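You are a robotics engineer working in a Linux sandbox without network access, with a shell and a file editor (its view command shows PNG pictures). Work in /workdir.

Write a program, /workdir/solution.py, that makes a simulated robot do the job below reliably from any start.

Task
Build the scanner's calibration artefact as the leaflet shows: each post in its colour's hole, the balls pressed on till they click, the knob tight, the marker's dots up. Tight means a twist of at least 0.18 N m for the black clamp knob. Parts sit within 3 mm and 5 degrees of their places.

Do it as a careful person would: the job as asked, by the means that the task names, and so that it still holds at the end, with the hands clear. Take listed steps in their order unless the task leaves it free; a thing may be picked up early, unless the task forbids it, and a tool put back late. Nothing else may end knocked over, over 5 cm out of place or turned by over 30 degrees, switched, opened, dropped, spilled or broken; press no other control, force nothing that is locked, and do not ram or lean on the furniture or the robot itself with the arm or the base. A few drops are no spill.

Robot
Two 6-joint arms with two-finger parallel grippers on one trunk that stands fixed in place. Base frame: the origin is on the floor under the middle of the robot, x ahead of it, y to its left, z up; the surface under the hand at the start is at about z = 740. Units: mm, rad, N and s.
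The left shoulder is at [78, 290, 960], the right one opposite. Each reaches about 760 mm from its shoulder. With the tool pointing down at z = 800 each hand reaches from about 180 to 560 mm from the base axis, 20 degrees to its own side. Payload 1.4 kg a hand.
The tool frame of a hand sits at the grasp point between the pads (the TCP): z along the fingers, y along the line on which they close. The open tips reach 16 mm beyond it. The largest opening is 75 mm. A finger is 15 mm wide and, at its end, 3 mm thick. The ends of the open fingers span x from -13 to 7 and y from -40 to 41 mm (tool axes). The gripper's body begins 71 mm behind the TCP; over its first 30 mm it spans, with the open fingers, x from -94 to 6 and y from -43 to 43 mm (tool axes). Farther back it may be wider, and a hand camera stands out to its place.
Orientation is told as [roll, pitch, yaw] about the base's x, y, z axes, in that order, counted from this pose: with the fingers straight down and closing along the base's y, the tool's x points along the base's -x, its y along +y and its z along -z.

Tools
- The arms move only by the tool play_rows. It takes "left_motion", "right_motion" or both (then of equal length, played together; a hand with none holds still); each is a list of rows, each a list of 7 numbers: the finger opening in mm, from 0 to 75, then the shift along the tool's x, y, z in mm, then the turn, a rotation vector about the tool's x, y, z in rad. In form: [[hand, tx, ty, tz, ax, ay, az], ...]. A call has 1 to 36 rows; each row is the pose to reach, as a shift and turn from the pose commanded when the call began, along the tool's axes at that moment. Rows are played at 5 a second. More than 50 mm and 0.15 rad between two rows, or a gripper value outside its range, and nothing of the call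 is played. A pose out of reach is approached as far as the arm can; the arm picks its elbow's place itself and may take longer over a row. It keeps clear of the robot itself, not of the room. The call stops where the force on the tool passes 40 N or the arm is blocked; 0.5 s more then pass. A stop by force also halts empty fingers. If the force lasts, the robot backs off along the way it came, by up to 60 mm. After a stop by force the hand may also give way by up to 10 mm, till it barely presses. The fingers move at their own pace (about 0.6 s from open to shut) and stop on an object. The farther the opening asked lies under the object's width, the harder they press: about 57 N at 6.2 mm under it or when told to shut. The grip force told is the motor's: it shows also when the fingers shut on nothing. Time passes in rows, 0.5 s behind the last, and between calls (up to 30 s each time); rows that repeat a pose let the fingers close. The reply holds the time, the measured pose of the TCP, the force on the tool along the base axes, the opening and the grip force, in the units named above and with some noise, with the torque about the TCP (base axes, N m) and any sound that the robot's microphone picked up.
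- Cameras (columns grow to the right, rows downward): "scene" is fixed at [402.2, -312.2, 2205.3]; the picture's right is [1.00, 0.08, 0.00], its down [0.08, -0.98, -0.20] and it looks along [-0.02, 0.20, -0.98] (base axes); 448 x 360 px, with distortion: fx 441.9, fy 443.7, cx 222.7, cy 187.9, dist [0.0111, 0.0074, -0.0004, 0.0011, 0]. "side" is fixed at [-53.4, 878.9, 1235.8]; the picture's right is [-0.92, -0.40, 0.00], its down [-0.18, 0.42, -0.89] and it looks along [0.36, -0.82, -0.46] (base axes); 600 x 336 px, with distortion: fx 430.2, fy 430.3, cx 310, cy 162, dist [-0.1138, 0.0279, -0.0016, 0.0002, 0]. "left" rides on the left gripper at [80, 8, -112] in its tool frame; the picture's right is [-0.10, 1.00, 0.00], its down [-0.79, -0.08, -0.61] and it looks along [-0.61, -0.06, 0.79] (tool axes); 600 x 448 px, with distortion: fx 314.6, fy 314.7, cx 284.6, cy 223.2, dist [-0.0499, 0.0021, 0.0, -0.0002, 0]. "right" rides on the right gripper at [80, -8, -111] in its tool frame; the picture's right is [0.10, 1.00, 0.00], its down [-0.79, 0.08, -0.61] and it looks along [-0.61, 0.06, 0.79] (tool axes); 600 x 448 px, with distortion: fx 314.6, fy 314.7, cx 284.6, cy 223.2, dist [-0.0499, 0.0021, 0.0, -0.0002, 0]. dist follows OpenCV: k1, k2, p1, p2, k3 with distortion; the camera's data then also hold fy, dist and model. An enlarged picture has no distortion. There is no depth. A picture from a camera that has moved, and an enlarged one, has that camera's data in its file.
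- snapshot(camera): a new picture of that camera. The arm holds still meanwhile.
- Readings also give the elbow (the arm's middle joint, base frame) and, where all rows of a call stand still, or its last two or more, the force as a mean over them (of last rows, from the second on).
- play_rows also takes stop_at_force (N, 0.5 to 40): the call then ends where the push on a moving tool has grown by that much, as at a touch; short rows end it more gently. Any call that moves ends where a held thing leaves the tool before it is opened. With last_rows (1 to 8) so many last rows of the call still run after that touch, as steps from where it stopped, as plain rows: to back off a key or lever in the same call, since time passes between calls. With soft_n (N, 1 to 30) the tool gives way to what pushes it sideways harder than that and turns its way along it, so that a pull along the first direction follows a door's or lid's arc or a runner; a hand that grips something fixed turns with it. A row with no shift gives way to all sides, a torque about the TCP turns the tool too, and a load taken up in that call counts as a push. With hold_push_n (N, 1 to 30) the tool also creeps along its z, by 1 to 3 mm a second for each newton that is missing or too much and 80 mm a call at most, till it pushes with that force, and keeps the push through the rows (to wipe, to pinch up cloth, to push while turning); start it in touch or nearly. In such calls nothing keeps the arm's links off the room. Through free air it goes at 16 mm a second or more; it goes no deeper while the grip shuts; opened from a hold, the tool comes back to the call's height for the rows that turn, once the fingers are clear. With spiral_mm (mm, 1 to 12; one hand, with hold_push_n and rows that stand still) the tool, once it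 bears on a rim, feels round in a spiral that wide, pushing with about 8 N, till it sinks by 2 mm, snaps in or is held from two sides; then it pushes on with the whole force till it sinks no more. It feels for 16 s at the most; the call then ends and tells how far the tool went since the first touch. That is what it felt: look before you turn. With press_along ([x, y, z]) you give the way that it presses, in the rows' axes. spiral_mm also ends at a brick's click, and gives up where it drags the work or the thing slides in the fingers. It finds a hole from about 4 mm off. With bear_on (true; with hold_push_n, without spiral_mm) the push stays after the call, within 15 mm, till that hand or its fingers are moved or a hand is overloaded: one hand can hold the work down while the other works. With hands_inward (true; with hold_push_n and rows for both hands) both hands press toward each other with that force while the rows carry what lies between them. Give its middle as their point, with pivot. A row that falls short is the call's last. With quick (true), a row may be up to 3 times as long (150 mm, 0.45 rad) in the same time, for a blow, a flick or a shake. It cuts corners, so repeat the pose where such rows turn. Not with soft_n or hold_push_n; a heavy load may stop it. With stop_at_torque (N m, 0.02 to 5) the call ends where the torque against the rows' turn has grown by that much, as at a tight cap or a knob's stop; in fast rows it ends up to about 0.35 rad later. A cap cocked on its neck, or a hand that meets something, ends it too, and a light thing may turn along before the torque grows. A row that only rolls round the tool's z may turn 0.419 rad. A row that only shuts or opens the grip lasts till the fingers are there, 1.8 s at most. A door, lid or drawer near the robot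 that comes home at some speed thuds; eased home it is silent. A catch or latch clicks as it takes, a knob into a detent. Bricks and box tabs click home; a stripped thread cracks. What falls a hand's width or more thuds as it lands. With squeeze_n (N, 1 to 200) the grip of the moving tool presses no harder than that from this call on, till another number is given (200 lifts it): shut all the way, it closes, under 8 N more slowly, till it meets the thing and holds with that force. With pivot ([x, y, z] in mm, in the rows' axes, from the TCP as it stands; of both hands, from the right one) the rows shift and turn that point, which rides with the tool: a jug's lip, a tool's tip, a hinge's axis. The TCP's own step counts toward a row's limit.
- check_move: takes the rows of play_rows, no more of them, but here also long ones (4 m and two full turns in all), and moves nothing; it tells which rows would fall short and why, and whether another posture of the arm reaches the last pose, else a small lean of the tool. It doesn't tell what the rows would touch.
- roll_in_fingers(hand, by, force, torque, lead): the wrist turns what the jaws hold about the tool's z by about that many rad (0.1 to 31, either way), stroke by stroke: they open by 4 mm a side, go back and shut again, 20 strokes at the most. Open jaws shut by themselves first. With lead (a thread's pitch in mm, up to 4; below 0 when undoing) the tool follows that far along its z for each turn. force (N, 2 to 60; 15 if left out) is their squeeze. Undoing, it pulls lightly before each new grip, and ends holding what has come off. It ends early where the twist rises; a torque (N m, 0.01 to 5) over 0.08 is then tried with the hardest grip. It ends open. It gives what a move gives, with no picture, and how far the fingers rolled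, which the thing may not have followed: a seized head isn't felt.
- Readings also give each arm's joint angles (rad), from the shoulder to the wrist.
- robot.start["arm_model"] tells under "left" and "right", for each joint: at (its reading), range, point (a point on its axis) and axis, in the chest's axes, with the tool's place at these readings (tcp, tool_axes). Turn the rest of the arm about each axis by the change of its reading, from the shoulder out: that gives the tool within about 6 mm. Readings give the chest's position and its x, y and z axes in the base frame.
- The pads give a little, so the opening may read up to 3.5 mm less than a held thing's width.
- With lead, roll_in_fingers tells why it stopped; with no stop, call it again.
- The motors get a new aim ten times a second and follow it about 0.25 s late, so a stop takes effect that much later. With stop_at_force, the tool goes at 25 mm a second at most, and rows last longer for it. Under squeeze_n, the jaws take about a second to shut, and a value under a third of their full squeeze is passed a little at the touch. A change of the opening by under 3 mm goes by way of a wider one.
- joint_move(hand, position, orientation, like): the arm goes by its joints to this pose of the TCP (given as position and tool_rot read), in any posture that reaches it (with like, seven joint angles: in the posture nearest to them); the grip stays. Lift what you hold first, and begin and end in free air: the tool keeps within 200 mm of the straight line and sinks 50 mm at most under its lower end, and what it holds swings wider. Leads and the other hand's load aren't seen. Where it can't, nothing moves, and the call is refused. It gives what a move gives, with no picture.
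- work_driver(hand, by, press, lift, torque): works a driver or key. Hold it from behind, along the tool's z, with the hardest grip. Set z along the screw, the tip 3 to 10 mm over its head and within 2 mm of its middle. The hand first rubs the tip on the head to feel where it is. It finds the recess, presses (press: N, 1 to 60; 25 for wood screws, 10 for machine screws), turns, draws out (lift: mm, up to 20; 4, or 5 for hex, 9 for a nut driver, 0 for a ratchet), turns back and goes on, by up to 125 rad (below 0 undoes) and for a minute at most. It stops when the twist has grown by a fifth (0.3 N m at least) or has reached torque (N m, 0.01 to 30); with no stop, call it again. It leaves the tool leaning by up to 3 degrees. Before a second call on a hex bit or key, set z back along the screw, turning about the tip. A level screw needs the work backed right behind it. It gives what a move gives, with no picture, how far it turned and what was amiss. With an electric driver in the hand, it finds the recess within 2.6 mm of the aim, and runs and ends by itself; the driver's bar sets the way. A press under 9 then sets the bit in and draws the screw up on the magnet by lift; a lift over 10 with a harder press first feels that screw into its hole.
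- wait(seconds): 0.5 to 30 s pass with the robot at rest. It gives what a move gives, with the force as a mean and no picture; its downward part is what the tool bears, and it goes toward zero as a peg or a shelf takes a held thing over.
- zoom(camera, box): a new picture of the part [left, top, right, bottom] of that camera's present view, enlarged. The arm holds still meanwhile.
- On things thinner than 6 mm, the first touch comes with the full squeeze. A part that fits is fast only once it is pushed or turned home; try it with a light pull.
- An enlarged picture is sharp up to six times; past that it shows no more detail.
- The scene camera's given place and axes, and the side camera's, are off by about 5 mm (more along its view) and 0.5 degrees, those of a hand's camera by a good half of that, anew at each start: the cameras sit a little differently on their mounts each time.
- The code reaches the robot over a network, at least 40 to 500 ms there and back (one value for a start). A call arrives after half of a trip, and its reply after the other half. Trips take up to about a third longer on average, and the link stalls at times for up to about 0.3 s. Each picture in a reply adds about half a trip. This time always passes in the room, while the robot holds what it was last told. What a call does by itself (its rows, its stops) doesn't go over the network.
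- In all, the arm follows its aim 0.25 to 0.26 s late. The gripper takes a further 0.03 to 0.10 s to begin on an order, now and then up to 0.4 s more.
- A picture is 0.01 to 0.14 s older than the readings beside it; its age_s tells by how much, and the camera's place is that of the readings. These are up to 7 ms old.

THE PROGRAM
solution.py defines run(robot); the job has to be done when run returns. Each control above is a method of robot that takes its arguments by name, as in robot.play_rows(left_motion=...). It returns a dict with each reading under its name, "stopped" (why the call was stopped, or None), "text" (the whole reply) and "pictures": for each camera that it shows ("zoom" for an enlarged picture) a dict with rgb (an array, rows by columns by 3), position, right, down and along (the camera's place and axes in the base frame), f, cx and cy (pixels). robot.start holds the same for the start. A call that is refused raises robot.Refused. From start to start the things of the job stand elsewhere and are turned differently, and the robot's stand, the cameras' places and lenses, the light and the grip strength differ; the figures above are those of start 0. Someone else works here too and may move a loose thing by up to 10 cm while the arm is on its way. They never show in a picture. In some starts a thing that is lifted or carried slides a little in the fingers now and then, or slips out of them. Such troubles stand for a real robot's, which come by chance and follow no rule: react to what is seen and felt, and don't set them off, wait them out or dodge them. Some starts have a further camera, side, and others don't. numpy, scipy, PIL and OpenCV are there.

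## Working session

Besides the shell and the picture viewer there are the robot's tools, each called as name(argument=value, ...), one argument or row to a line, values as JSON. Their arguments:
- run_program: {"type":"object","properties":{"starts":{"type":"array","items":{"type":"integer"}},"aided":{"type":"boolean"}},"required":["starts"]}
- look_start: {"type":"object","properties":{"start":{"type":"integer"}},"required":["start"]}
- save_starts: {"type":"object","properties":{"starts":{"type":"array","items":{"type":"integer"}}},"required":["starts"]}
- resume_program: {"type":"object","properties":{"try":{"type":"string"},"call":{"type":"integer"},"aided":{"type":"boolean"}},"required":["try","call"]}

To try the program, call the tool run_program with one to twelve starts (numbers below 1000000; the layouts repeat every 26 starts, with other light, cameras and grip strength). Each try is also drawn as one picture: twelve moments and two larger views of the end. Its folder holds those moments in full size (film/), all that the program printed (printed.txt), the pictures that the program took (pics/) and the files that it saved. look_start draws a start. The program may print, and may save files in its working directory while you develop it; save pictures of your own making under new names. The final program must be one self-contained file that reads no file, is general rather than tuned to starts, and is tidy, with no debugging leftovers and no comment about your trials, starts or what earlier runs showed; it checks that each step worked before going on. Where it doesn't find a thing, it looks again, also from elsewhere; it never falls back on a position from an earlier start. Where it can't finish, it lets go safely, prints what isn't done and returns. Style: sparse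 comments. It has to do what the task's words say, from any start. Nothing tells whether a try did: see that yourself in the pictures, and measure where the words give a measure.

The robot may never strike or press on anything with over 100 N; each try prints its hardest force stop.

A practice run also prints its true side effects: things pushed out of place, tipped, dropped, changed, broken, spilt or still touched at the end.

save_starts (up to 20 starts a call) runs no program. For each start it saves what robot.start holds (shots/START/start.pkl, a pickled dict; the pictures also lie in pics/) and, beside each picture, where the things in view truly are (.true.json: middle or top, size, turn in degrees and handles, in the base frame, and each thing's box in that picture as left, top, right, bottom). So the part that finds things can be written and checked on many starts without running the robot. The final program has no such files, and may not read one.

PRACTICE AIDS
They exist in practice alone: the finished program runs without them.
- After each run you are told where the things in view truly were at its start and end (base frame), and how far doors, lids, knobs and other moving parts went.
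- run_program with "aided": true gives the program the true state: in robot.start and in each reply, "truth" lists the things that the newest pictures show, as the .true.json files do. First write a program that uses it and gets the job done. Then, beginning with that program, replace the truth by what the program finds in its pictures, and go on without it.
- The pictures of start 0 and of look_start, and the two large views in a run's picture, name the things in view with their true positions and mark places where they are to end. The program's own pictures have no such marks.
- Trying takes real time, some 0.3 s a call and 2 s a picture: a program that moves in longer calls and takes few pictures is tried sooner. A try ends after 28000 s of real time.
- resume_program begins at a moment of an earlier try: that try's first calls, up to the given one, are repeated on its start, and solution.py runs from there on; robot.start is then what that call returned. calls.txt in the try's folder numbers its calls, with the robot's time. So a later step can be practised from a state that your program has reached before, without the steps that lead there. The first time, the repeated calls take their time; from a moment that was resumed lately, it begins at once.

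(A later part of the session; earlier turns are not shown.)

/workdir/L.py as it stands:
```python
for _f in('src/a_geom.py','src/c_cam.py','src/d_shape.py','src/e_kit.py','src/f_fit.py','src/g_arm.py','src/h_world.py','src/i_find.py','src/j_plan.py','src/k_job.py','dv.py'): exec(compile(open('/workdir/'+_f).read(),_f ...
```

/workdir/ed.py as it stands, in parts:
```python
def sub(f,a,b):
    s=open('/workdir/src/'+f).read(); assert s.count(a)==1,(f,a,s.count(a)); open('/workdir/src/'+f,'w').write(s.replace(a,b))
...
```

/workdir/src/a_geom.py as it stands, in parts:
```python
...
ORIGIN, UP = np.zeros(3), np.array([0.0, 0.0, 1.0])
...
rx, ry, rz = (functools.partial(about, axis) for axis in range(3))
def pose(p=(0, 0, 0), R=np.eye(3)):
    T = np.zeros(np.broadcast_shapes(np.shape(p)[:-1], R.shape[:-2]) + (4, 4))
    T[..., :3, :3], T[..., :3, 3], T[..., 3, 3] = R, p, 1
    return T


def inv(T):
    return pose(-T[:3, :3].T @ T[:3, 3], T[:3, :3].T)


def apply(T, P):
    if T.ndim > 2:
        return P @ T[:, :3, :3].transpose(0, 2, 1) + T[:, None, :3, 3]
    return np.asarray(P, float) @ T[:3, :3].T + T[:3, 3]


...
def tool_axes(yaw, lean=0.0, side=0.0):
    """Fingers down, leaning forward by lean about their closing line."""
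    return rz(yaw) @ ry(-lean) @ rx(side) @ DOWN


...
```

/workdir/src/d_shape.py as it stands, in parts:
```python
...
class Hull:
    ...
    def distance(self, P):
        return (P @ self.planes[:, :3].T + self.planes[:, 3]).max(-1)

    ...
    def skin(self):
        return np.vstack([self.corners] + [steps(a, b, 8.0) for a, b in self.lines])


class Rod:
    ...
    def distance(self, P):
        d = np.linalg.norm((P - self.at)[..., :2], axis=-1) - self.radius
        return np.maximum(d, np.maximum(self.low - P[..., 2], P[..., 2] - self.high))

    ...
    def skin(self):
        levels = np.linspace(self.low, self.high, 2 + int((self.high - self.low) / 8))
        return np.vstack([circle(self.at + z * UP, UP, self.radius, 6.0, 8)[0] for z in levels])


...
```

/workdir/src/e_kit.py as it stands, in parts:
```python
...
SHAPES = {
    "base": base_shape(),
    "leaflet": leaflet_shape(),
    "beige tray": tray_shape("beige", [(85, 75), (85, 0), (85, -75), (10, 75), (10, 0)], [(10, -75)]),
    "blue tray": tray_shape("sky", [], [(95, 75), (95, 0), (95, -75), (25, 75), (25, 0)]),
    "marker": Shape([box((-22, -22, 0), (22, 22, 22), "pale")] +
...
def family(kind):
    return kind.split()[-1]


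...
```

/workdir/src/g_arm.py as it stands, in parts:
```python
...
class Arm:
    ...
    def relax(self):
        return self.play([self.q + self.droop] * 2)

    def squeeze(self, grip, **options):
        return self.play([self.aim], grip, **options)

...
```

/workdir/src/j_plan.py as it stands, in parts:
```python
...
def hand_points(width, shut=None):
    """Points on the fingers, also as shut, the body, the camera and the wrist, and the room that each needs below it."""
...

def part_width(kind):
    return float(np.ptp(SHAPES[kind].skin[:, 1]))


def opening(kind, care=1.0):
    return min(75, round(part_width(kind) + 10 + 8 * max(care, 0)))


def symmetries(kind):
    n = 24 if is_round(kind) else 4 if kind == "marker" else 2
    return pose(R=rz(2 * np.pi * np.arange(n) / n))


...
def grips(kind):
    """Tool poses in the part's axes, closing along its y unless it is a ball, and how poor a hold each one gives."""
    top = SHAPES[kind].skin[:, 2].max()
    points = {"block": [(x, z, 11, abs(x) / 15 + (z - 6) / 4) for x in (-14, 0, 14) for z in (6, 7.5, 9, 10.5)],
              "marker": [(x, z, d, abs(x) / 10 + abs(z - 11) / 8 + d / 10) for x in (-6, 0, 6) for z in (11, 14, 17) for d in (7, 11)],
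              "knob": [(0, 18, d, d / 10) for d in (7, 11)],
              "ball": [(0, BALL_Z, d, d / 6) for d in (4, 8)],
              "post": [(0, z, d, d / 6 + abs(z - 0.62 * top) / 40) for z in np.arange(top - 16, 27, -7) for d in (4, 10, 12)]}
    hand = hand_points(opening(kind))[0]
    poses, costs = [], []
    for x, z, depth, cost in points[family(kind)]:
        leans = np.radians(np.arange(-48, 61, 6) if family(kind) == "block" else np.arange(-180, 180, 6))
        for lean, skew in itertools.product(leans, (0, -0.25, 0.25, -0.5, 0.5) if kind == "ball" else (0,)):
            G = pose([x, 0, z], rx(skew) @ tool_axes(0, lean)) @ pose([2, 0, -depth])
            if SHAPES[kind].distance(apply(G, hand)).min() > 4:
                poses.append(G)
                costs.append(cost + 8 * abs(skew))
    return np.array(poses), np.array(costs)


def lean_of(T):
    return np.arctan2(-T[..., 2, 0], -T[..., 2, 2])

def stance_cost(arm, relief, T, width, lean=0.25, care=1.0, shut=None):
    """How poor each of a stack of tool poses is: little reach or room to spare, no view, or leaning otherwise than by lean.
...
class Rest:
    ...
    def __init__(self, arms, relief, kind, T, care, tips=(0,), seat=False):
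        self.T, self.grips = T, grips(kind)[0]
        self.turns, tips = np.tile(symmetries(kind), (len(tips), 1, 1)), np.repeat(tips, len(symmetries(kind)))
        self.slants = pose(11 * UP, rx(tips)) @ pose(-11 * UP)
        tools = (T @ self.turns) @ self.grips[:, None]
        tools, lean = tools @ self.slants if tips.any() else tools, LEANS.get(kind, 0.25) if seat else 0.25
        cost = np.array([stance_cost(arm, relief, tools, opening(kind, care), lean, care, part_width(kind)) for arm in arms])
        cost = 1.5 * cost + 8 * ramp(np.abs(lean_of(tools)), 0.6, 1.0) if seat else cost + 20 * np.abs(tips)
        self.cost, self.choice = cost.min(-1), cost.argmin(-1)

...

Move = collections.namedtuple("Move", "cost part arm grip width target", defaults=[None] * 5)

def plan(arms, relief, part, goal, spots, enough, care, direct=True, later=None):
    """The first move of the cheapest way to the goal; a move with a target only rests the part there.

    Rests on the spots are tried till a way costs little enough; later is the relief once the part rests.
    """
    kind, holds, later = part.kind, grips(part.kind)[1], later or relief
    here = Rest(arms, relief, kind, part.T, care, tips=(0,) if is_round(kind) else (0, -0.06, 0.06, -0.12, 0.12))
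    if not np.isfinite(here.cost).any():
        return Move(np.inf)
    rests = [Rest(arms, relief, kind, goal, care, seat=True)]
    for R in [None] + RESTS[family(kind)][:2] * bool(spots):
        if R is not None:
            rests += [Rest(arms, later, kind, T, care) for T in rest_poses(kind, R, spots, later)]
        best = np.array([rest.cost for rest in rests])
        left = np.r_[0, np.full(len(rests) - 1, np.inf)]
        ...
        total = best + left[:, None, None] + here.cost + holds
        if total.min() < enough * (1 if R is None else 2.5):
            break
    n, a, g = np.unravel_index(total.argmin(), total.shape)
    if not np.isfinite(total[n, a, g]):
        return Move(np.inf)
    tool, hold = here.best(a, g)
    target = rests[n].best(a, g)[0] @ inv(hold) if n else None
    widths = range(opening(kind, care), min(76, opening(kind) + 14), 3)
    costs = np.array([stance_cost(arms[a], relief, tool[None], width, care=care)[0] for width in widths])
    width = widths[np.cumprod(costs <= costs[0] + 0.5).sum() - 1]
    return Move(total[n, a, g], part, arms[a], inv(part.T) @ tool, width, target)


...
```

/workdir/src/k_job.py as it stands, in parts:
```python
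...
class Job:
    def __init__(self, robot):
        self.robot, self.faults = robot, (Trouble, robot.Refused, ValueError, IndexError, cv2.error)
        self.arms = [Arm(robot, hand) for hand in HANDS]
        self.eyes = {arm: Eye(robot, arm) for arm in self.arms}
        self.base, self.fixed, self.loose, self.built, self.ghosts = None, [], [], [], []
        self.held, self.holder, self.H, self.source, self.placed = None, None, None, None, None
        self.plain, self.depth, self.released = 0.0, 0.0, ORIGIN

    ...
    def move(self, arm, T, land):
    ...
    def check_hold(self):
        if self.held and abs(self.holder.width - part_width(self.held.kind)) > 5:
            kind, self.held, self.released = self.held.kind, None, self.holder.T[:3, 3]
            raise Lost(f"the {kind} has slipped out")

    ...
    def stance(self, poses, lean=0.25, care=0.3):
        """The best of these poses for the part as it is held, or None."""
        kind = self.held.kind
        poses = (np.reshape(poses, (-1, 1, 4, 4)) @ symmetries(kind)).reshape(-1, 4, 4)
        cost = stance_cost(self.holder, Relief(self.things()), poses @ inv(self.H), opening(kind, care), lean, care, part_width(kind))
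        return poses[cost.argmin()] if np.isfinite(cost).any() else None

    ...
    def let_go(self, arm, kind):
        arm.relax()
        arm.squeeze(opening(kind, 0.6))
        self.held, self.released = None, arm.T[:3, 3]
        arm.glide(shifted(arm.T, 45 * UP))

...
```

```bash
cd /workdir; cat -n src/k_job.py | sed -n 400,770p
```

```text
   400	        for _ in range(6):
   401	            move = self.choose(step, enough)
   402	            move.arm.grip = move.width
   403	            if self.spot(move.arm, move.part, (move.part.T @ move.grip)[:3, :3]):
   404	                break
   405	        arm, part, T = move.arm, move.part, move.part.T @ move.grip
   406	        part.inspected, part.set_aside = False, move.target is not None
   407	        tips, heights = apply(T, hand_shape(move.width).skin)[:, 2].min(), apply(part.T, part.shape.skin)[:, 2]
   408	        hover, rise = shifted(T, (heights.max() - tips + 20) * UP), np.clip(8 + heights.min() - tips, 0, 7)
   409	        self.travel(arm, hover)
   410	        arm.settle(hover)
   411	        arm.glide(shifted(T, rise * UP))
   412	        fit = self.sight(arm, part, 6)
   413	        if fit.support > 0.8 * ENOUGH[family(part.kind)] and fit.count > 25:
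   414	            part.T = self.eyes[arm].T @ fit.T
   415	        T = part.T @ move.grip
   416	        note("around", gap(shifted(T, rise * UP), arm.T) * [1, 1, 1, 57, 57, 57], fit.count)  # dev
   417	        if norm((T - arm.T)[:2, 3]) > 10:
   418	            arm.glide(shifted(arm.T, 15 * UP))
   419	            arm.glide(shifted(T, 15 * UP))
   420	        if arm.close_in(T, not is_round(part.kind)) < 8:
   421	            arm.squeeze(0.0)
   422	        note("shut", arm.width, gap(T, arm.T) * [1, 1, 1, 57, 57, 57])  # dev
   423	        if abs(arm.width - part_width(part.kind)) > 4.5:
   424	            arm.barred.append(T)
   425	            raise Trouble(f"the fingers missed the {part.kind}")
   426	        self.held, self.holder, self.source = part, arm, part.T
   427	        self.plain, self.depth = 0.0, DEPTH.get(family(part.kind), 0.0)
   428	        self.H = squared(part.kind, inv(arm.T) @ part.T)
   429	        return move
   430	
   431	    def shove(self, arm, part):
   432	        """Turn a lying part that no grip reaches, by drawing one of its ends round with the shut fingers."""
   433	        stroke = plan_shove(arm, Relief(self.things()), Relief(self.things(part)), part)
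   434	        if stroke:
   435	            start, stop = stroke
   436	            arm.grip, hover = SHUT, shifted(start, 35 * UP)
   437	            self.travel(arm, hover)
   438	            arm.settle(hover)
   439	            arm.glide(shifted(start, 6 * UP))
   440	            if arm.close_in(start, False) < 8:
   441	                note("shove from", (arm.T - start)[:3, 3], np.degrees(lean_of(start)), (stop - start)[:3, 3])  # dev
   442	                arm.glide(stop, 4)
   443	                note("shove to", (arm.T - stop)[:3, 3])  # dev
   444	            arm.glide(shifted(arm.T, 45 * UP))
   445	            raise Lost(f"the {part.kind} had to be turned")
   446	
   447	    def lift(self):
   448	        lying = self.held.kind == "ball" and self.held.T[2, 2] < 0.9
   449	        self.holder.glide(shifted(self.holder.T, 35 * UP))
   450	        self.sight_held(3, spin=0.1 * lying)
   451	
   452	    def let_go(self, arm, kind):
   453	        arm.relax()
   454	        arm.squeeze(opening(kind, 0.6))
   455	        self.held, self.released = None, arm.T[:3, 3]
   456	        arm.glide(shifted(arm.T, 45 * UP))
   457	
   458	    def rest_for(self, target):
   459	        """Where to rest the held part: at target or nearly, else anywhere free, else where it came from."""
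   460	        part, choices = self.held, []
   461	        if target is not None:
   462	            middle, closing = pose(apply(target, part.shape.middle)), (target @ inv(self.H))[:3, 1]
   463	            choices = [[middle @ pose(R=rz(yaw) @ turn(tilt * closing)) @ inv(middle) @ target for yaw in yaws for tilt in tilts]
   464	                       for yaws, tilts in (([0], [0]), ([-0.25, -0.12, 0.12, 0.25], [0]), ([-0.12, 0, 0.12], [-0.06, 0.06]))]
   465	        relief = Relief(self.things())
   466	        spots = free_spots(part.kind, self.things(), relief)
   467	        choices += [rest_poses(part.kind, R, spots, relief) for R in RESTS[family(part.kind)][:2]]
   468	        stances = (self.stance(poses, care=care) for poses in choices if poses for care in (0.3, -0.6))
   469	        return next((T for T in stances if T is not None), self.source)
   470	
   471	    def put_down(self, target=None):
   472	        arm, part, T = self.holder, self.held, self.rest_for(target)
   473	        self.travel(arm, arm.raised(T @ inv(self.H), 28))
   474	        self.sight_held(4)
   475	        arm.settle(T @ inv(self.H), 16)
   476	        for depth in (2, 9):
   477	            arm.dip(self.H[:3, 3], self.height(T) + depth, touch=True)
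   478	            if self.height(T) > -depth:
   479	                break
   480	        note("put down", T[:3, 3], T[2, 2], target is not None and gap(target, T)[:3], self.height(T))  # dev
   481	        part.T = shifted(T, ((arm.T @ self.H)[:3, 3] - T[:3, 3]) * [1, 1, 0])
   482	        self.let_go(arm, part.kind)
   483	
   484	    # Fitting
   485	
   486	    def height(self, goal, point=(0, 0, 0)):
   487	        return apply(self.holder.T @ self.H, point)[2] - apply(goal, point)[2]
   488	
   489	    def measure(self, step, slack, seated=False):
   490	        """The held part's goal, from a look at both it and the base, and its point that meets the base first."""
   491	        arm, part = self.holder, self.held
   492	        part.T = arm.T @ self.H
   493	        picture = self.eyes[arm].picture(part.middle - (0.3 * part.shape.reach + 4) * UP, 2 * part.shape.reach + 50)
   494	        self.sight_held(slack, picture, seated)
   495	        B = self.sight_base(arm, step.mate + step.entry * UP, [part], [picture])
   496	        part.T = arm.T @ self.H
   497	        goal = step.goal(B, part.T)
   498	        dev_rel(self, step, goal, "seated" if seated else "look")  # dev
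   499	        return goal, apply(inv(goal) @ B, step.mate)
   500	
   501	    def aim(self, step, miss):
   502	        """Hover with the held part just over its place, and line it up by sight, so that q1 alone takes it in."""
   503	        arm, within = self.holder, AIM[family(step.kind)]
   504	        for look in range(6):
   505	            goal, tip = self.measure(step, 4 if look == 0 else 1)
   506	            gate = shifted(goal, miss + (step.entry - 1) * UP)
   507	            T, point, target = gate @ inv(self.H), apply(self.H, tip), apply(gate, tip)
   508	            yaw = None if is_round(step.kind) else T
   509	            dq = arm.correction(point, target, yaw)[0]
   510	            tilt = angle((arm.at(arm.q + arm.slack + dq) @ self.H)[:3, 2], gate[:3, 2])
   511	            note("aim", target - apply(arm.T, point), np.degrees(dq), np.degrees(tilt))  # dev
   512	            if self.snapped(step):
   513	                break
   514	            if norm(gap(arm.T, T)[:3]) > 60 or norm(gap(arm.T, T)[3:]) > 0.26:
   515	                raise Trouble(f"the {step.kind} is far from its place")
   516	            if look < 3 and tilt > (0.05 if step.kind == "ball" else 0.024) * (1 + look / 4) and arm.settle(T, 17):
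   517	                continue
   518	            before, clear = arm.q, 6.5 + 4 * abs(np.sin(lean_of(T)))
   519	            over = min(self.height(gate, tip), dq[1] * arm.lever(point))
   520	            if not clear < over < clear + 9:
   521	                arm.dip(point, over - clear - 4)
   522	            arm.nudge(point, target, yaw, within + 0.04 * look)
   523	            if norm(gap(arm.at(before), arm.at(arm.q))[:3]) < (5 + look) * within:
   524	                break
   525	        return goal
   526	
   527	    def snapped(self, step):
   528	        return step.kind == "ball" and self.holder.clicked
   529	
   530	    def sink(self, step, goal):
   531	        """Work the held part down into its place; where it sticks, the wrist wiggles under a light push."""
   532	        arm, stuck, end = self.holder, 0, KNOB_RISE * (step.kind == "knob")
   533	        for _ in range(14):
   534	            before = self.height(goal)
   535	            inside = before < step.entry - 5
   536	            if before < end + 2 or stuck > 1 + 2 * inside or self.snapped(step):
   537	                break
   538	            if inside and before > end + 9:
   539	                arm.glide(shifted(arm.T, -min(before + 2, 16) * UP), 4)
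   540	            if before - self.height(goal) < 4:
   541	                arm.push(self.H[:3, 3], 4 + stuck, roll=0.8 if is_round(step.kind) else 1.0 + 0.4 * stuck)
   542	                arm.relax()
   543	            stuck += before - self.height(goal) < 0.7
   544	            note("sink", self.height(goal) - step.entry, self.height(goal), stuck)  # dev
   545	            dev_rel(self, step, goal, "shaken")  # dev
   546	
   547	    def press(self, step):
   548	        for force in step.forces:
   549	            if force == step.forces[0] or not self.snapped(step):
   550	                self.holder.push(self.H[:3, 3], force, shake=force < 14)
   551	                note("pressed", force)  # dev
   552	        self.holder.relax()
   553	
   554	    def back_out(self, step, level):
   555	        """Lift the held part off its place. A post on the rim shows by its seeming level how its distance is misjudged."""
   556	        arm = self.holder
   557	        slope = unit(self.eyes[arm].T[:3, 3] - self.held.middle)[2]
   558	        note("touch", level, slope, self.depth)  # dev
   559	        if level < -4:
   560	            return arm.glide(shifted(arm.T, (12 - level) * UP))
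   561	        if level < 4 and family(step.kind) == "post":
   562	            self.depth = np.clip(self.depth + 0.5 * level * slope / (slope ** 2 + 0.08), -4, 3)
   563	        arm.dip(self.H[:3, 3], min(level, 0) - 11)
   564	
   565	    def seat(self, step, goal=None):
   566	        """Put the held part in its place, unless it has engaged at goal already; it is still held afterwards."""
   567	        arm, arm.clicked, bias = self.holder, False, np.zeros(3)
   568	        for miss in MISSES:
   569	            miss = rz(heading(arm.T) + np.pi) @ [*miss, 0]
   570	            if goal is None:
   571	                goal = self.aim(step, miss - bias)
   572	                if not self.snapped(step):
   573	                    arm.dip(self.H[:3, 3], self.height(goal) - step.entry + 6, touch=True)
   574	                note("pecked", (arm.T @ self.H - goal)[:3, 3] - step.entry * UP)  # dev
   575	                dev_rel(self, step, goal, "pecked")  # dev
   576	            self.sink(step, goal)
   577	            if self.height(goal) < min(8, step.entry - 3):
   578	                self.press(step)
   579	            if self.snapped(step):
   580	                return
   581	            goal, tip = self.measure(step, 3, seated=True)
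   582	            level = self.height(goal) - step.entry
   583	            note("IN PLACE?", gap(goal, self.held.T) * [1, 1, 1, 57, 57, 57], step.caught(goal, self.held.T, self.eyes[arm].T))  # dev
   584	            if step.caught(goal, self.held.T, self.eyes[arm].T):
   585	                return
   586	            if abs(level) < 3:
   587	                bias += 0.6 * np.clip(apply(self.held.T, tip) - apply(goal, tip) - miss, -2, 2) * [1, 1, 0]
   588	                note("bias", bias)  # dev
   589	            self.back_out(step, level)
   590	            goal, self.plain = None, 1.0
   591	        arm.barred.append(arm.T)
   592	        raise Trouble(f"the {step.kind} does not go in")
   593	
   594	    def confirm(self, arm, step, part):
   595	        """See that a part which was let go sits in its place."""
   596	        for look in range(3):
   597	            if look:
   598	                arm.glide(shifted(arm.T @ pose(R=rz(0.2 * (-1) ** look)), 10 * UP))
   599	            seen, T, goal = self.sight_placed(arm, step, part, 0.04)
   600	            if seen and step.holds(goal, T, self.eyes[arm].T) and (step.kind != "ball" or arm.clicked):
   601	                return
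   602	        self.placed = None
   603	        if not seen:
   604	            raise Lost(f"the {part.kind} has left its place")
   605	        part.T, part.inspected = T, True
   606	        raise Trouble(f"the {part.kind} is not home")
   607	
   608	    # The knob
   609	
   610	    def turning_stance(self, part):
   611	        """The arm, the grip and the first and last yaw of a long stroke about the stud."""
   612	        relief, yaws = Relief(self.things(part)), np.radians(np.arange(360, -360, -6))
   613	        foot, options = apply(self.base.T, [*STUD, 3 * THICK]), []
   614	        for arm, lean, care in itertools.product(self.arms, np.radians(np.arange(0, 49, 6)), (3.0, 1.4, 0.6)):
   615	            G = pose(18.5 * UP, tool_axes(0, lean)) @ pose([1, 0, -7])
   616	            run = longest(np.isfinite(stance_cost(arm, relief, pose(foot, rz(yaws)) @ G, 50, 0, care)))
   617	            if len(run) > 4:
   618	                options.append((min(len(run), 34) - 14 * lean + 14 * np.log(care), arm, G, yaws[run[0]], yaws[run[-1]]))
   619	        if not options:
   620	            raise Trouble("no hand can turn the knob")
   621	        return max(options, key=lambda o: o[0])[1:]
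   622	
   623	    def grasp_knob(self, arm, step, part, hold):
   624	        """Shut the fingers on the knob on its stud; hold is the tool's pose about its foot. Returns where that foot is."""
   625	        seen, T, goal = self.sight_placed(arm, step, part, 0.01)
   626	        if not seen or norm((T - goal)[:2, 3]) > 7:
   627	            return None
   628	        part.T = pose(goal[:3, 3] + np.clip(T[2, 3] - goal[2, 3], 0, KNOB_RISE) * UP)
   629	        if norm((part.T @ hold - arm.T)[:3, 3]) > 3.5 and arm.close_in(part.T @ hold, False) > 8:
   630	            raise Trouble("the fingers do not get round the knob")
   631	        arm.squeeze(0.0)
   632	        if abs(arm.width - part_width("knob")) > 4:
   633	            raise Trouble("the fingers missed the knob")
   634	        return part.T[:3, 3]
   635	
   636	    def tighten(self, step, part):
   637	        """Screw the knob down, feeling its torque. Once it resists, a new grip goes on in small turns till it is tight."""
   638	        arm, G, first, last = self.turning_stance(part)
   639	        note("turning", arm.hand, np.degrees([first, last, np.arccos(-G[2, 2])]))  # dev
   640	        arm.grip, hard, turned = 50, 0, 0.0
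   641	        self.travel(arm, pose(part.T[:3, 3] + 40 * UP, rz(first)) @ G)
   642	
   643	        def sweep(start, end, sink):
   644	            yaws = np.linspace(start, end, 2 + int(abs(end - start) / 0.11))[1:, None]
   645	            return arm.follow(arm.solve(pose(foot - sink * (first - yaws) / (first - last) * UP, rz(yaws[:, 0])) @ G))
   646	
   647	        while turned < 10 * 2 * np.pi and hard < 9:
   648	            foot, yaw = self.grasp_knob(arm, step, part, pose(R=rz(first)) @ G), first
   649	            if foot is None:
   650	                if turned:
   651	                    raise Trouble("the hand has lost sight of the knob")
   652	                self.placed = None
   653	                raise Lost("the knob has left the stud")
   654	            while yaw > last + 0.1:
   655	                start, yaw = yaw, max(last, yaw - (0.25 if hard else 0.75))
   656	                stopped, torque = sweep(start, yaw, 3.0), arm.reply[arm.hand + "_torque"][2]
   657	                turned += start - yaw
   658	                note("stroke", np.degrees(first - yaw), np.degrees(turned), torque, hard, stopped or "")  # dev
   659	                if hard and not stopped and torque > max(0.42 - 0.06 * hard, 0.22):
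   660	                    self.let_go(arm, "knob")
   661	                    return arm
   662	                hard = hard + 1 if stopped or torque > 0.22 else 0
   663	                if stopped or hard == 1:
   664	                    break
   665	            arm.relax()
   666	            arm.squeeze(50)
   667	            sweep(yaw, first, 0.0)
   668	        raise Trouble("the knob does not get tight")
   669	
   670	    # The job
   671	
   672	    def place(self, step, enough):
   673	        """Take a part to its place and let it go, or else to a rest on its way there."""
   674	        goal = None
   675	        if not self.held:
   676	            move = self.fetch(step, enough)
   677	            goal = step.goal(self.base.T, move.part.T)
   678	            if move.target is not None or not step.engaged(goal, move.part.T):
   679	                goal = None
   680	                self.lift()
   681	            if move.target is not None:
   682	                return self.put_down(move.target)
   683	        arm, part = self.holder, self.held
   684	        if goal is None:
   685	            stances = (self.stance(shifted(self.base.T @ step.T, 2 * UP), LEANS.get(step.kind, 0.25), care) for care in (1.0, 0.3, -0.6))
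   686	            T = next((T for T in stances if T is not None), None) if part.kind == step.kind else None
   687	            if T is None:
   688	                return self.put_down()
   689	            self.travel(arm, arm.raised(shifted(T, step.entry * UP) @ inv(self.H), 22))
   690	        try:
   691	            self.seat(step, goal)
   692	        except Trouble:
   693	            if self.held and not self.snapped(step):
   694	                raise
   695	        part.T = arm.T @ self.H if self.held else step.goal(self.base.T, part.T)
   696	        self.placed = part
   697	        self.let_go(arm, part.kind)
   698	
   699	    def build(self, step, enough):
   700	        if not self.placed:
   701	            self.place(step, enough)
   702	        part = self.placed
   703	        if part:
   704	            self.confirm(self.tighten(step, part) if step.kind == "knob" else self.holder, step, part)
   705	            self.loose, self.placed = [t for t in self.loose if t is not part], None
   706	            self.built.append(step)
   707	            keep("final", step=STEPS.index(step), truth=tru(step.kind), base=tru("base"), call=DEV["robot"].n)  # dev
   708	
   709	    def withdraw(self):
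   710	        """Lift the hands off whatever they are at."""
   711	        for arm in self.arms:
   712	            if not arm.parked:
   713	                arm.relax()
   714	                if not (self.held and self.holder is arm):
   715	                    arm.squeeze(min(75, max(arm.grip, arm.width + 14)))
   716	                if arm.T[2, 3] < 930:
   717	                    arm.glide(shifted(arm.T, 45 * UP))
   718	
   719	    def recover(self, trouble, again):
   720	        self.withdraw()
   721	        self.check_hold()
   722	        if isinstance(trouble, Lost):
   723	            self.park()
   724	            self.survey()
   725	        elif self.held and again:
   726	            self.put_down()
   727	
   728	    def prepare(self):
   729	        for _ in range(4):
   730	            try:
   731	                self.park()
   732	                self.survey()
   733	                if all([self.calibrate(arm) for arm in self.arms]):
   734	                    return
   735	            except self.faults:
   736	                note("TROUBLE in prepare")  # dev
   737	                self.withdraw()
   738	        raise Trouble("the hands' cameras do not find the base")
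   739	
   740	    def finish(self, step):
   741	        trouble, count = None, 0
   742	        for arm in self.arms:
   743	            arm.barred = []
   744	        for attempt in range(20):
   745	            try:
   746	                if trouble:
   747	                    self.recover(trouble, count % 2 == 0)
   748	                trouble = None
   749	                self.build(step, 10 + 4 * (attempt - count))
   750	            except self.faults as error:
   751	                trouble, count = error, count + 1
   752	                note("TROUBLE", repr(error), tru(step.kind), "" if isinstance(error, Trouble) else traceback.format_exc())  # dev
   753	                save(self, f"trouble{DEV['robot'].n}", trouble=repr(error))  # dev
   754	            if step in self.built:
   755	                return
   756	            if max(arm.reply["time_s"] for arm in self.arms) > PATIENCE_S:
   757	                break
   758	        raise Trouble(f"gave up on the {step.kind}: {trouble}")
   759	
   760	    def close(self):
   761	        """Put down what is held and take the hands away."""
   762	        for action in (self.withdraw, self.check_hold, lambda: self.held and self.put_down(), self.park):
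   763	            try:
   764	                action()
   765	            except self.faults as error:
   766	                print("While clearing away:", error)
```

```bash
cd /workdir; cat src/e_kit.py; cat t61.py; cat t44.py
```

```text
# The kit, in mm. A part's origin is the middle of its underside, the base's the middle of its top.

TABLE_Z, PLATE, TRAY = 740.0, 22.0, 8.0
HOLES = (("red", (-57.0, 0.0)), ("red", (-12.0, -52.0)), ("yellow", (-22.0, 52.0)),
         ("yellow", (-92.0, -52.0)), ("blue", (-92.0, 52.0)))
STUD, PIN, FRAME = (50.0, 40.0), (74.0, 40.0), (62.0, -40.0)
STUD_TOP, PIN_TOP, KNOB_RISE = 48.0, 35.0, 5.5
BLOCKS = {"grey": (88.0, 54.0), "orange": (72.0, 44.0), "green": (56.0, 34.0)}
POSTS = {"red": 52.0, "yellow": 74.0, "blue": 96.0}
THICK, SPIGOT, TIP = 12.0, 13.0, 9.0
BALL_R, BALL_Z, COLLAR = 16.0, 20.0, 8.0


def base_shape(ring=13.5, hole=6.1, outer=28.1, inner=23.0, high=7.0):
    solids = [box((-120, -80, -20), (120, 80, 0), "dark")]
    for colour, at in HOLES:
        solids += [disc(ring, 0.1, colour, at), disc(hole, 0.15, "dark", at)]
    x, y = FRAME
    for k in range(4):
        R = rz(k * np.pi / 2)
        corners = [R @ [u, v * u, z] + [x, y, 0] for z in (0, high) for u in (inner, outer) for v in (-1, 1)]
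        solids.append(Hull(corners, None, [(6, 7)]))
    solids += [Rod(2.8, 0, STUD_TOP, None, STUD, ""), Rod(2.9, 0, PIN_TOP, None, PIN, "")]
    return Shape(solids)


def block_shape(colour):
    a, b = np.divide(BLOCKS[colour], 2)
    tint = "pale" if colour == "grey" else colour
    return Shape([box((-a, -b, 0), (a, b, THICK), tint)] +
                 [disc(3.5, THICK + 0.05, None, (x, 0)) for x in (-12, 12)], THICK / 2)


def post_shape(colour):
    top = POSTS[colour]
    return Shape([Rod(8.0, SPIGOT, top - TIP, colour), Rod(6.0, 0, SPIGOT, edges="s"),
                  Rod(3.5, top - TIP, top - 1, edges="s")], top / 2)


def tray_shape(colour, sockets, pins):
    return Shape([box((-140, -120, 0), (140, 120, TRAY), colour)] +
                 [Rod(11.5, TRAY, TRAY + 12, None, at, "t") for at in sockets] +
                 [Rod(3.5, TRAY, TRAY + 9, None, at, "") for at in pins], TRAY)


def leaflet_shape():
    corners = [ry(np.pi / 6) @ p for p in itertools.product((0, 3), (-210, 210), (0, 297))]
    return Shape([Hull(corners, "pale", [(0, 2), (0, 1), (2, 3), (1, 3)])])


SHAPES = {
    "base": base_shape(),
    "leaflet": leaflet_shape(),
    "beige tray": tray_shape("beige", [(85, 75), (85, 0), (85, -75), (10, 75), (10, 0)], [(10, -75)]),
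    "blue tray": tray_shape("sky", [], [(95, 75), (95, 0), (95, -75), (25, 75), (25, 0)]),
    "marker": Shape([box((-22, -22, 0), (22, 22, 22), "pale")] +
                    [disc(4.0, 22.05, None, (12.9 * x, 12.9 * y)) for x in (-1, 0, 1) for y in (-1, 0, 1)], 11),
    "knob": Shape([Rod(12.92, 12.8, 24, "dark", edges="bs"), Rod(12.42, 24, 25, "dark", edges="t"),
                   Rod(7.0, 2, 12.8, "dark", edges="s"), Rod(8.8, 0, 2, "dark", edges="bs")], 14),
    "ball": Shape([Globe(BALL_R, BALL_Z * UP, "pale"), Rod(COLLAR, 0, 7, edges="bs")], BALL_Z),
    **{colour + " block": block_shape(colour) for colour in BLOCKS},
    **{colour + " post": post_shape(colour) for colour in POSTS},
}


LYING, OVER = ry(np.pi / 2), ry(np.pi)
RESTS = {"block": [np.eye(3)], "marker": [np.eye(3), LYING, OVER], "knob": [np.eye(3), LYING, OVER],
         "post": [np.eye(3), LYING], "ball": [np.eye(3), ry(np.radians(66))]}


def family(kind):
    return kind.split()[-1]


def is_round(kind):
    return family(kind) in ("post", "ball", "knob")


FINGER = ((16, -7, 1.7), (4, -17.5, 4.1), (-10, -26.6, 6.3), (-28, -38, 13.55), (-43, -49, 19.9))


def finger_piece(width, side, levels, lines):
    return Hull([(x, side * (width / 2 + 0.25 + y), z) for z, front, thick in levels
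                 for x in (front, 6) for y in (0, thick)], "dark", lines)


def finger_shape(width):
    return Shape([finger_piece(width, side, pair, [(0, 4), (3, 7)])
                  for side in (-1, 1) for pair in zip(FINGER, FINGER[1:])])


@functools.lru_cache(None)
def hand_shape(width):
    """The fingers and the gripper's body, in the tool's axes."""
    pieces = [(FINGER[0], FINGER[1], FINGER[2]), (FINGER[2], (-43, -52, 20)), ((-41, -70, 21), (-52, -94, 27), (-71, -94, 27))]
    lines = [(0, 4), (1, 5), (2, 6), (3, 7)]
    return Shape([finger_piece(width, side, levels, lines) for side in (-1, 1) for levels in pieces] +
                 [box((-94, -45, -92), (6, 45, -66), "dark")])


def nominal_mount(hand):
    return pose((80, 8 * SIDE[hand], -111.6), rz(np.radians(90 + 5.6 * SIDE[hand])) @ rx(np.radians(-37.78)))
exec(open('L.py').read())
import time
class R: start=pickle.load(open('shots/0/start.pkl','rb'))
arm=Arm(R,"right"); BESIDE=900
for sh,off in ((0,0),(-25,-.1),(15,.05)):
  arm.offset=np.array([0,0,0,off,0,0]); arm.shift=np.array([sh,0,0.])
  print('shift',sh)
  for kind in ('green block','grey block'):
    for r in (540,570,600,620,640,660):
        s=''
        for yaw in (0,30,45,60,75,90):
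            part=Thing(kind,pose([60+r,-300,740],rz(np.radians(yaw)))); cl=Relief([]); 
            c=[Rest([arm],cl,kind,part.T,care).cost.min() for care in (1,0,-.6)]
            st=plan_shove(arm,Relief([part]),cl,part)
            s+=f" {yaw:2}:"+('A' if c[0]<99 else 'B' if c[1]<99 else 'C' if c[2]<99 else '-')+(f"s{np.degrees(lean_of(st[0])):2.0f}" if st else '   ')
        print(kind[:5],r,s,flush=True)
exec(open('L.py').read())
import time
NAMES = {'artefact base': 'base', 'long post': 'blue post', 'medium post': 'yellow post', 'short post': 'red post', 'large step block': 'grey block',
         'medium step block': 'orange block', 'small step block': 'green block', 'dot marker block': 'marker', 'reference ball': 'ball', 'black clamp knob': 'knob'}
class R: start=pickle.load(open('shots/0/start.pkl','rb'))
def layout(n,rng):
    F=found(n); job=Job.__new__(Job); job.fixed,job.base,job.loose,job.built,job.held=F[:3],F[3],F[4:],[],None
    tr=json.load(open(f'shots/{n}/pics/000_scene.true.json'))['things']
    for t in tr:
        if t['name']=='reference ball' and t['tilt']>30:
            b=min([p for p in job.loose if p.kind=='ball'],key=lambda p:norm(p.middle-t['centre'])); a=rng.uniform(0,6.28); k=np.radians(t['tilt'])
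            b.T=pointed(shifted(b.T,(t['centre'][2]+1.5-b.middle[2])*UP),rz(a)@[np.sin(k),0,-np.cos(k)])
    job.arms=[Arm(R,h) for h in HANDS]
    for a in job.arms:
        a.offset=rng.normal(0,1,6)*[.008,.008,.008,.055,.02,.045]; q=ik(a.hand,pose([380,170*SIDE[a.hand],800],DOWN))[0]
        a.shift=fk(a.hand,q)[:3,3]-fk(a.hand,q+a.offset)[:3,3]+rng.normal(0,1,3)*[7,5,1]
    return job
def dry(n,seed):
    rng=np.random.default_rng(seed*100+n); job=layout(n,rng); out=[]; t0=time.time()
    for step in STEPS:
        s=''
        for k in range(3):
            m=job.make_way(step)
            if not m: break
            s+=f"[{m.part.kind} {m.arm.hand[0]}{m.cost:.0f}/{np.degrees(lean_of(m.part.T@m.grip)):.0f}]"; m.part.T=m.target; m.part.set_aside=True
        for k in range(5):
            m=job.plan(step,[p for p in job.loose if p.kind==step.kind],10+5*k)
            if not m: s+='FAIL'; m=None; break
            S=m.part.T@m.grip; s+=f"{m.arm.hand[0]}{m.cost:.0f}/{np.degrees(lean_of(S)):.0f}"+(f"w{m.width}" if m.width!=opening(step.kind) else '')
            if m.target is None: break
            s+=f"~{np.degrees(lean_of(m.target@m.grip)):.0f}{'u' if m.target[2,2]>.9 else 'L'}>"; m.part.T=m.target
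        part=m.part if m else [p for p in job.loose if p.kind==step.kind][0]
        if not m or k or m.cost>9 or 'w' in s or '[' in s: out.append(f"{len(job.built)}:{step.kind[:3]} {s}")
        job.loose.remove(part); job.built.append(step)
    print(n,f'{time.time()-t0:.0f}s',' '.join(out),flush=True)
if __name__=='__main__':
    for n in [int(a) for a in sys.argv[2:]] or SV: dry(n,int(sys.argv[1]))
```

```bash
cd /workdir; cp -r src bak/src_036b; cat ed.py; cat > /tmp/e.py <<'EOF'
exec(open('/workdir/ed.py').read())
sub('j_plan.py','''def part_width(kind):
    return float(np.ptp(SHAPES[kind].skin[:, 1]))


def opening(kind, care=1.0):
    return min(75, round(part_width(kind) + 10 + 8 * max(care, 0)))
''','''def part_width(kind, across=False):
    return float(np.ptp(SHAPES[kind].skin[:, int(not across)]))


def opening(span, care=1.0):
    return min(75, round(span + 10 + 8 * max(care, 0)))
''')
sub('j_plan.py','''    """Tool poses in the part's axes, closing along its y unless it is a ball, and how poor a hold each one gives."""''',
'''    """Tool poses in the part's axes, how poor a hold each one gives, and the part's width between the pads."""''')
sub('j_plan.py','''    hand = hand_points(opening(kind))[0]
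    poses, costs = [], []
    for x, z, depth, cost in points[family(kind)]:
        leans = np.radians(np.arange(-48, 61, 6) if family(kind) == "block" else np.arange(-180, 180, 6))
        for lean, skew in itertools.product(leans, (0, -0.25, 0.25, -0.5, 0.5) if kind == "ball" else (0,)):
            G = pose([x, 0, z], rx(skew) @ tool_axes(0, lean)) @ pose([2, 0, -depth])
            if SHAPES[kind].distance(apply(G, hand)).min() > 4:
                poses.append(G)
                costs.append(cost + 8 * abs(skew))
    return np.array(poses), np.array(costs)
''','''    leans = np.radians(np.arange(-48, 61, 6) if family(kind) == "block" else np.arange(-180, 180, 6))
    found = []
    # The smallest block also fits between the fingers from end to end.
    for (x, z, depth, cost), across in itertools.product(points[family(kind)], range(1 + (kind == "green block"))):
        span, side = part_width(kind, across), pose(R=rz(across * np.pi / 2))
        for lean, skew in itertools.product(leans, (0, -0.25, 0.25, -0.5, 0.5) if kind == "ball" else (0,)):
            G = side @ pose([x / (1 + across), 0, z], rx(skew) @ tool_axes(0, lean)) @ pose([2, 0, -depth])
            if SHAPES[kind].distance(apply(G, hand_points(opening(span))[0])).min() > 4:
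                found.append((G, cost + 8 * abs(skew) + 6 * across, span))
    return tuple(map(np.array, zip(*found)))
''')
sub('j_plan.py','''        self.T, self.grips = T, grips(kind)[0]
''','''        self.T, (self.grips, _, spans) = T, grips(kind)
''')
sub('j_plan.py','''        cost = np.array([stance_cost(arm, relief, tools, opening(kind, care), lean, care, part_width(kind)) for arm in arms])
''','''        cost = np.zeros((len(arms), *tools.shape[:2]))
        for span in set(spans):
            cost[:, spans == span] = [stance_cost(arm, relief, tools[spans == span], opening(span, care), lean, care, span) for arm in arms]
''')
sub('j_plan.py','''"cost part arm grip width target", defaults=[None] * 5)''','''"cost part arm grip span width target", defaults=[None] * 6)''')
sub('j_plan.py','''    kind, holds, later = part.kind, grips(part.kind)[1], later or relief
''','''    kind, (_, holds, spans), later = part.kind, grips(part.kind), later or relief
''')
sub('j_plan.py','''range(opening(kind, care), min(76, opening(kind) + 14), 3)''','''range(opening(spans[g], care), min(76, opening(spans[g]) + 14), 3)''')
sub('j_plan.py','''inv(part.T) @ tool, width, target)''','''inv(part.T) @ tool, spans[g], width, target)''')
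sub('k_job.py','''self.plain, self.depth, self.released = 0.0, 0.0, ORIGIN''','''self.span, self.plain, self.depth, self.released = 0.0, 0.0, 0.0, ORIGIN''')
sub('k_job.py','''abs(self.holder.width - part_width(self.held.kind)) > 5''','''abs(self.holder.width - self.span) > 5''')
sub('k_job.py','''        kind = self.held.kind
        poses = (np.reshape(poses, (-1, 1, 4, 4)) @ symmetries(kind)).reshape(-1, 4, 4)
''','''        poses = (np.reshape(poses, (-1, 1, 4, 4)) @ symmetries(self.held.kind)).reshape(-1, 4, 4)
''')
sub('k_job.py','''opening(kind, care), lean, care, part_width(kind))''','''opening(self.span, care), lean, care, self.span)''')
sub('k_job.py','''abs(arm.width - part_width(part.kind)) > 4.5''','''abs(arm.width - move.span) > 4.5''')
sub('k_job.py','''self.held, self.holder, self.source = part, arm, part.T''','''self.held, self.holder, self.source, self.span = part, arm, part.T, move.span''')
sub('k_job.py','''    def let_go(self, arm, kind):
        arm.relax()
        arm.squeeze(opening(kind, 0.6))''','''    def let_go(self, arm):
        arm.relax()
        arm.squeeze(opening(self.span, 0.6))''')
sub('k_job.py','''        self.let_go(arm, part.kind)

    # Fitting''','''        self.let_go(arm)

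    # Fitting''')
sub('k_job.py','''self.let_go(arm, "knob")''','''self.let_go(arm)''')
sub('k_job.py','''self.let_go(arm, part.kind)''','''self.let_go(arm)''')
EOF
python3 /tmp/e.py; grep -n "opening(\|part_width(\|let_go" src/[a-k]_*.py src/x_dev.py src/z_run.py; cat src/x_dev.py src/z_run.py; cat L.py
```

```text
def sub(f,a,b):
    s=open('/workdir/src/'+f).read(); assert s.count(a)==1,(f,a,s.count(a)); open('/workdir/src/'+f,'w').write(s.replace(a,b))
def cut(f,a,b,new):
    """replace from the start of a up to (not including) b"""
    s=open('/workdir/src/'+f).read(); assert s.count(a)==1,(f,a,s.count(a)); i=s.index(a); j=s.index(b,i+1) if b else len(s); open('/workdir/src/'+f,'w').write(s[:i]+new+s[j:])
src/j_plan.py:66:def part_width(kind, across=False):
src/j_plan.py:70:def opening(span, care=1.0):
src/j_plan.py:92:        span, side = part_width(kind, across), pose(R=rz(across * np.pi / 2))
src/j_plan.py:95:            if SHAPES[kind].distance(apply(G, hand_points(opening(span))[0])).min() > 4:
src/j_plan.py:148:            cost[:, spans == span] = [stance_cost(arm, relief, tools[spans == span], opening(span, care), lean, care, span) for arm in arms]
src/j_plan.py:216:    widths = range(opening(spans[g], care), min(76, opening(spans[g]) + 14), 3)
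src/k_job.py:392:        cost = stance_cost(self.holder, Relief(self.things()), poses @ inv(self.H), opening(self.span, care), lean, care, self.span)
src/k_job.py:451:    def let_go(self, arm):
src/k_job.py:453:        arm.squeeze(opening(self.span, 0.6))
src/k_job.py:481:        self.let_go(arm)
src/k_job.py:631:        if abs(arm.width - part_width("knob")) > 4:
src/k_job.py:659:                    self.let_go(arm)
src/k_job.py:696:        self.let_go(arm)

import pickle, time, sys, traceback
np.set_printoptions(precision=2, suppress=True, linewidth=220)
LOG = []
DEV = {}
def note(*a):
    r = DEV.get('robot')
    print(f"[{r.n if r else 0}]", *[f"{v:.2f}" if isinstance(v, float) else v for v in a], file=DEV.setdefault('out', None) or DEV.__setitem__('out', open('notes.txt', 'w')) or DEV['out'], flush=True)
def keep(tag, **k):
    LOG.append(dict(tag=tag, **k))
class Pk(pickle.Pickler):
    def persistent_id(self, o):
        if isinstance(o, Counted): return ('robot', 0)
        if isinstance(o, tuple) and o and o[0] is Trouble: return ('faults', 0)
        if isinstance(o, type) and globals().get(o.__name__) is o: return ('class', o.__name__)
        if isinstance(o, Step): return ('step', STEPS.index(o))
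        if isinstance(o, Shape):
            for k, s in SHAPES.items():
                if s is o: return ('shape', k)
class Up(pickle.Unpickler):
    def persistent_load(self, p):
        return {'faults': lambda k: (Trouble, getattr(DEV.get('robot'), 'Refused', Trouble), ValueError, IndexError), 'robot': lambda k: DEV.get('robot'), 'class': lambda k: globals()[k], 'shape': lambda k: SHAPES[k], 'step': lambda k: STEPS[k]}[p[0]](p[1])
def dump():
    pickle.dump(LOG, open('log.pkl', 'wb'))
def save(job, name, **more):
    job.more = more; job.call = DEV['robot'].n
    with open(name + '.pkl', 'wb') as f: Pk(f).dump(job)
    note('SAVED', name)
def load_job(f):
    job = Up(open('/workdir/runs/' + f + '.pkl', 'rb')).load()
    if 'robot' in DEV: DEV['robot'].n = job.call
    for arm, eye in job.eyes.items():
        if not hasattr(eye, 'told'):
            st = pickle.load(open('/workdir/shots/%s/start.pkl' % f.split('/')[0].split('start')[1], 'rb'))
            eye.told = inv(eye.lens.T) @ read_pose(st, arm.hand)
    return job
def extra(r):
    return ' | '.join(l for l in r['text'].split('\n') if not l.startswith(('stops so far', 'left_', 'right_', 'chest', 'time_s', 'left joints', 'right joints')))
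CAP = dict(calls=1500, minutes=48, step=260)
class Cap(Exception): pass
class StepCap(Exception): pass
FAILED = []
def dev_step(job, step):
    import traceback
    r, i = DEV['robot'], STEPS.index(step)
    if step in job.built or (i < 4 and any(k < i for k in FAILED)) or (i >= 10 and i - 5 in FAILED): return False
    r.budget, n0 = r.n + CAP['step'] + 100 * (i == 3), r.n
    note('STEP', i, step.kind, round((time.time() - r.t0) / 60, 1), 'min')
    try:
        job.finish(step)
        save(job, f'done{i}')
        print(i, end=f':{r.n - n0} ')
    except Cap: raise
    except Exception as e:
        FAILED.append(i)
        note('FAILED', i, repr(e))
        print(f'{i}:FAILED({type(e).__name__})', end=' ')
        if not isinstance(e, (Trouble, StepCap)):
            note(traceback.format_exc()); print(traceback.format_exc()[-400:])
        r.budget, job.placed = r.n + 90, None
        try: job.close()
        except Cap: raise
        except Exception as e: note('close failed', repr(e)); job.held = None
    r.budget = 1e9
    return False
class Counted:
    def __init__(self, robot):
        self.t0 = time.time(); self.budget = 1e9; self._r = robot; self.n = 0; self.start = robot.start; self.Refused = robot.Refused; DEV['robot'] = self; self.truth = robot.start.get('truth')
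    def __getattr__(self, k):
        f = getattr(self._r, k)
        def g(**kw):
            if self.n >= CAP['calls'] or time.time() - self.t0 > 60 * CAP['minutes']: raise Cap()
            if self.n >= self.budget:
                self.budget = self.n + 90
                raise StepCap()
            self.n += 1
            r = f(**kw)
            if k in ('play_rows', 'joint_move'):
                for h in HANDS:
                    if h + '_motion' in kw or kw.get('hand') == h:
                        d = np.delete(r[h + '_joint angles'], 2) - joints_at(h, read_pose(r, h), np.delete(r[h + '_joint angles'], 2))
                        keep('q', call=self.n, hand=h, q=np.array(r[h + '_joint angles']), force=r[h + '_force'], width=r[h + '_grip_width'], t=r['time_s'], d=d, torque=r[h + '_torque'], rows=kw.get(h + '_motion', [])[-1:])
                        if np.abs(d).max() > 0.02: note('QDIFF', np.degrees(d))
            if r.get('truth'): self.truth = r['truth']
            for p in r.get('pictures', {}).values(): p['call'] = self.n
            if k not in ('snapshot', 'zoom', 'check_move') and extra(r).strip(): note('   reply', k, extra(r)[:260])
            return r
        return g
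_pi = Picture.__init__
def _pinit(self, data, cast):
    _pi(self, data, cast); self.call = data.get('call')
Picture.__init__ = _pinit
_fi = Fit.__init__
def _finit(self, pictures, shape, guess, sigma, others=(), search=0.0):
    _fi(self, pictures, shape, guess, sigma, others, search)
    if getattr(pictures[0], 'call', None):
        name = lambda s: next((k for k, v in SHAPES.items() if v is s), None) or ('hand' if len(s.solids) == 7 else 'asm')
        keep(sys._getframe(1).f_code.co_name, calls=[p.call for p in pictures], cast=pictures[0].cast, kind=name(shape), n=len(shape.solids), guess=guess, sigma=sigma, X=self.T,
             support=self.support, others=[(name(s), T, len(s.solids), float(s.skin[:, 1][s.skin[:, 2] > 10].max() * 2 - 4.4) if name(s) == 'hand' else 0) for s, T in others], cam=pictures[0].T, middle=shape.middle)
Fit.__init__ = _finit
NAMES = {'artefact base': 'base', 'long post': 'blue post', 'medium post': 'yellow post', 'short post': 'red post', 'large step block': 'grey block',
         'medium step block': 'orange block', 'small step block': 'green block', 'dot marker block': 'marker', 'reference ball': 'ball', 'black clamp knob': 'knob'}
def tru(name):
    t = [(x['centre'], x.get('yaw'), x.get('tilt')) for x in DEV['robot'].truth or [] if NAMES.get(x['name']) == name]
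    return t
def dev_rel(job, step, goal, what):
    arm = job.holder; T = arm.T @ job.H; m = SHAPES[step.kind].middle
    keep('rel', what=what, step=STEPS.index(step), call=DEV['robot'].n, T=T, goal=goal, cam=job.eyes[arm].T, tool=arm.T, truth=tru(step.kind), base=tru('base'), depth=job.depth, hand=arm.hand)


def run(robot):
    robot = Counted(robot)  # dev
    job = Job(robot)
    try:
        job.prepare()
        save(job, "cal")  # dev
        for step in STEPS:
            if not dev_step(job, step): continue  # dev
            job.finish(step)
    except job.faults as error:
        print("Stopped:", error)
    except Cap:  # dev
        return print("CAPPED after", len(job.built))  # dev
    finally:  # dev
        dump()  # dev
    job.close()
    left = [step.kind for step in STEPS if step not in job.built]
    print("Not done: " + ", ".join(left) if left else "The artefact is built.")
for _f in('src/a_geom.py','src/c_cam.py','src/d_shape.py','src/e_kit.py','src/f_fit.py','src/g_arm.py','src/h_world.py','src/i_find.py','src/j_plan.py','src/k_job.py','dv.py'): exec(compile(open('/workdir/'+_f).read(),_f,'exec'))
```

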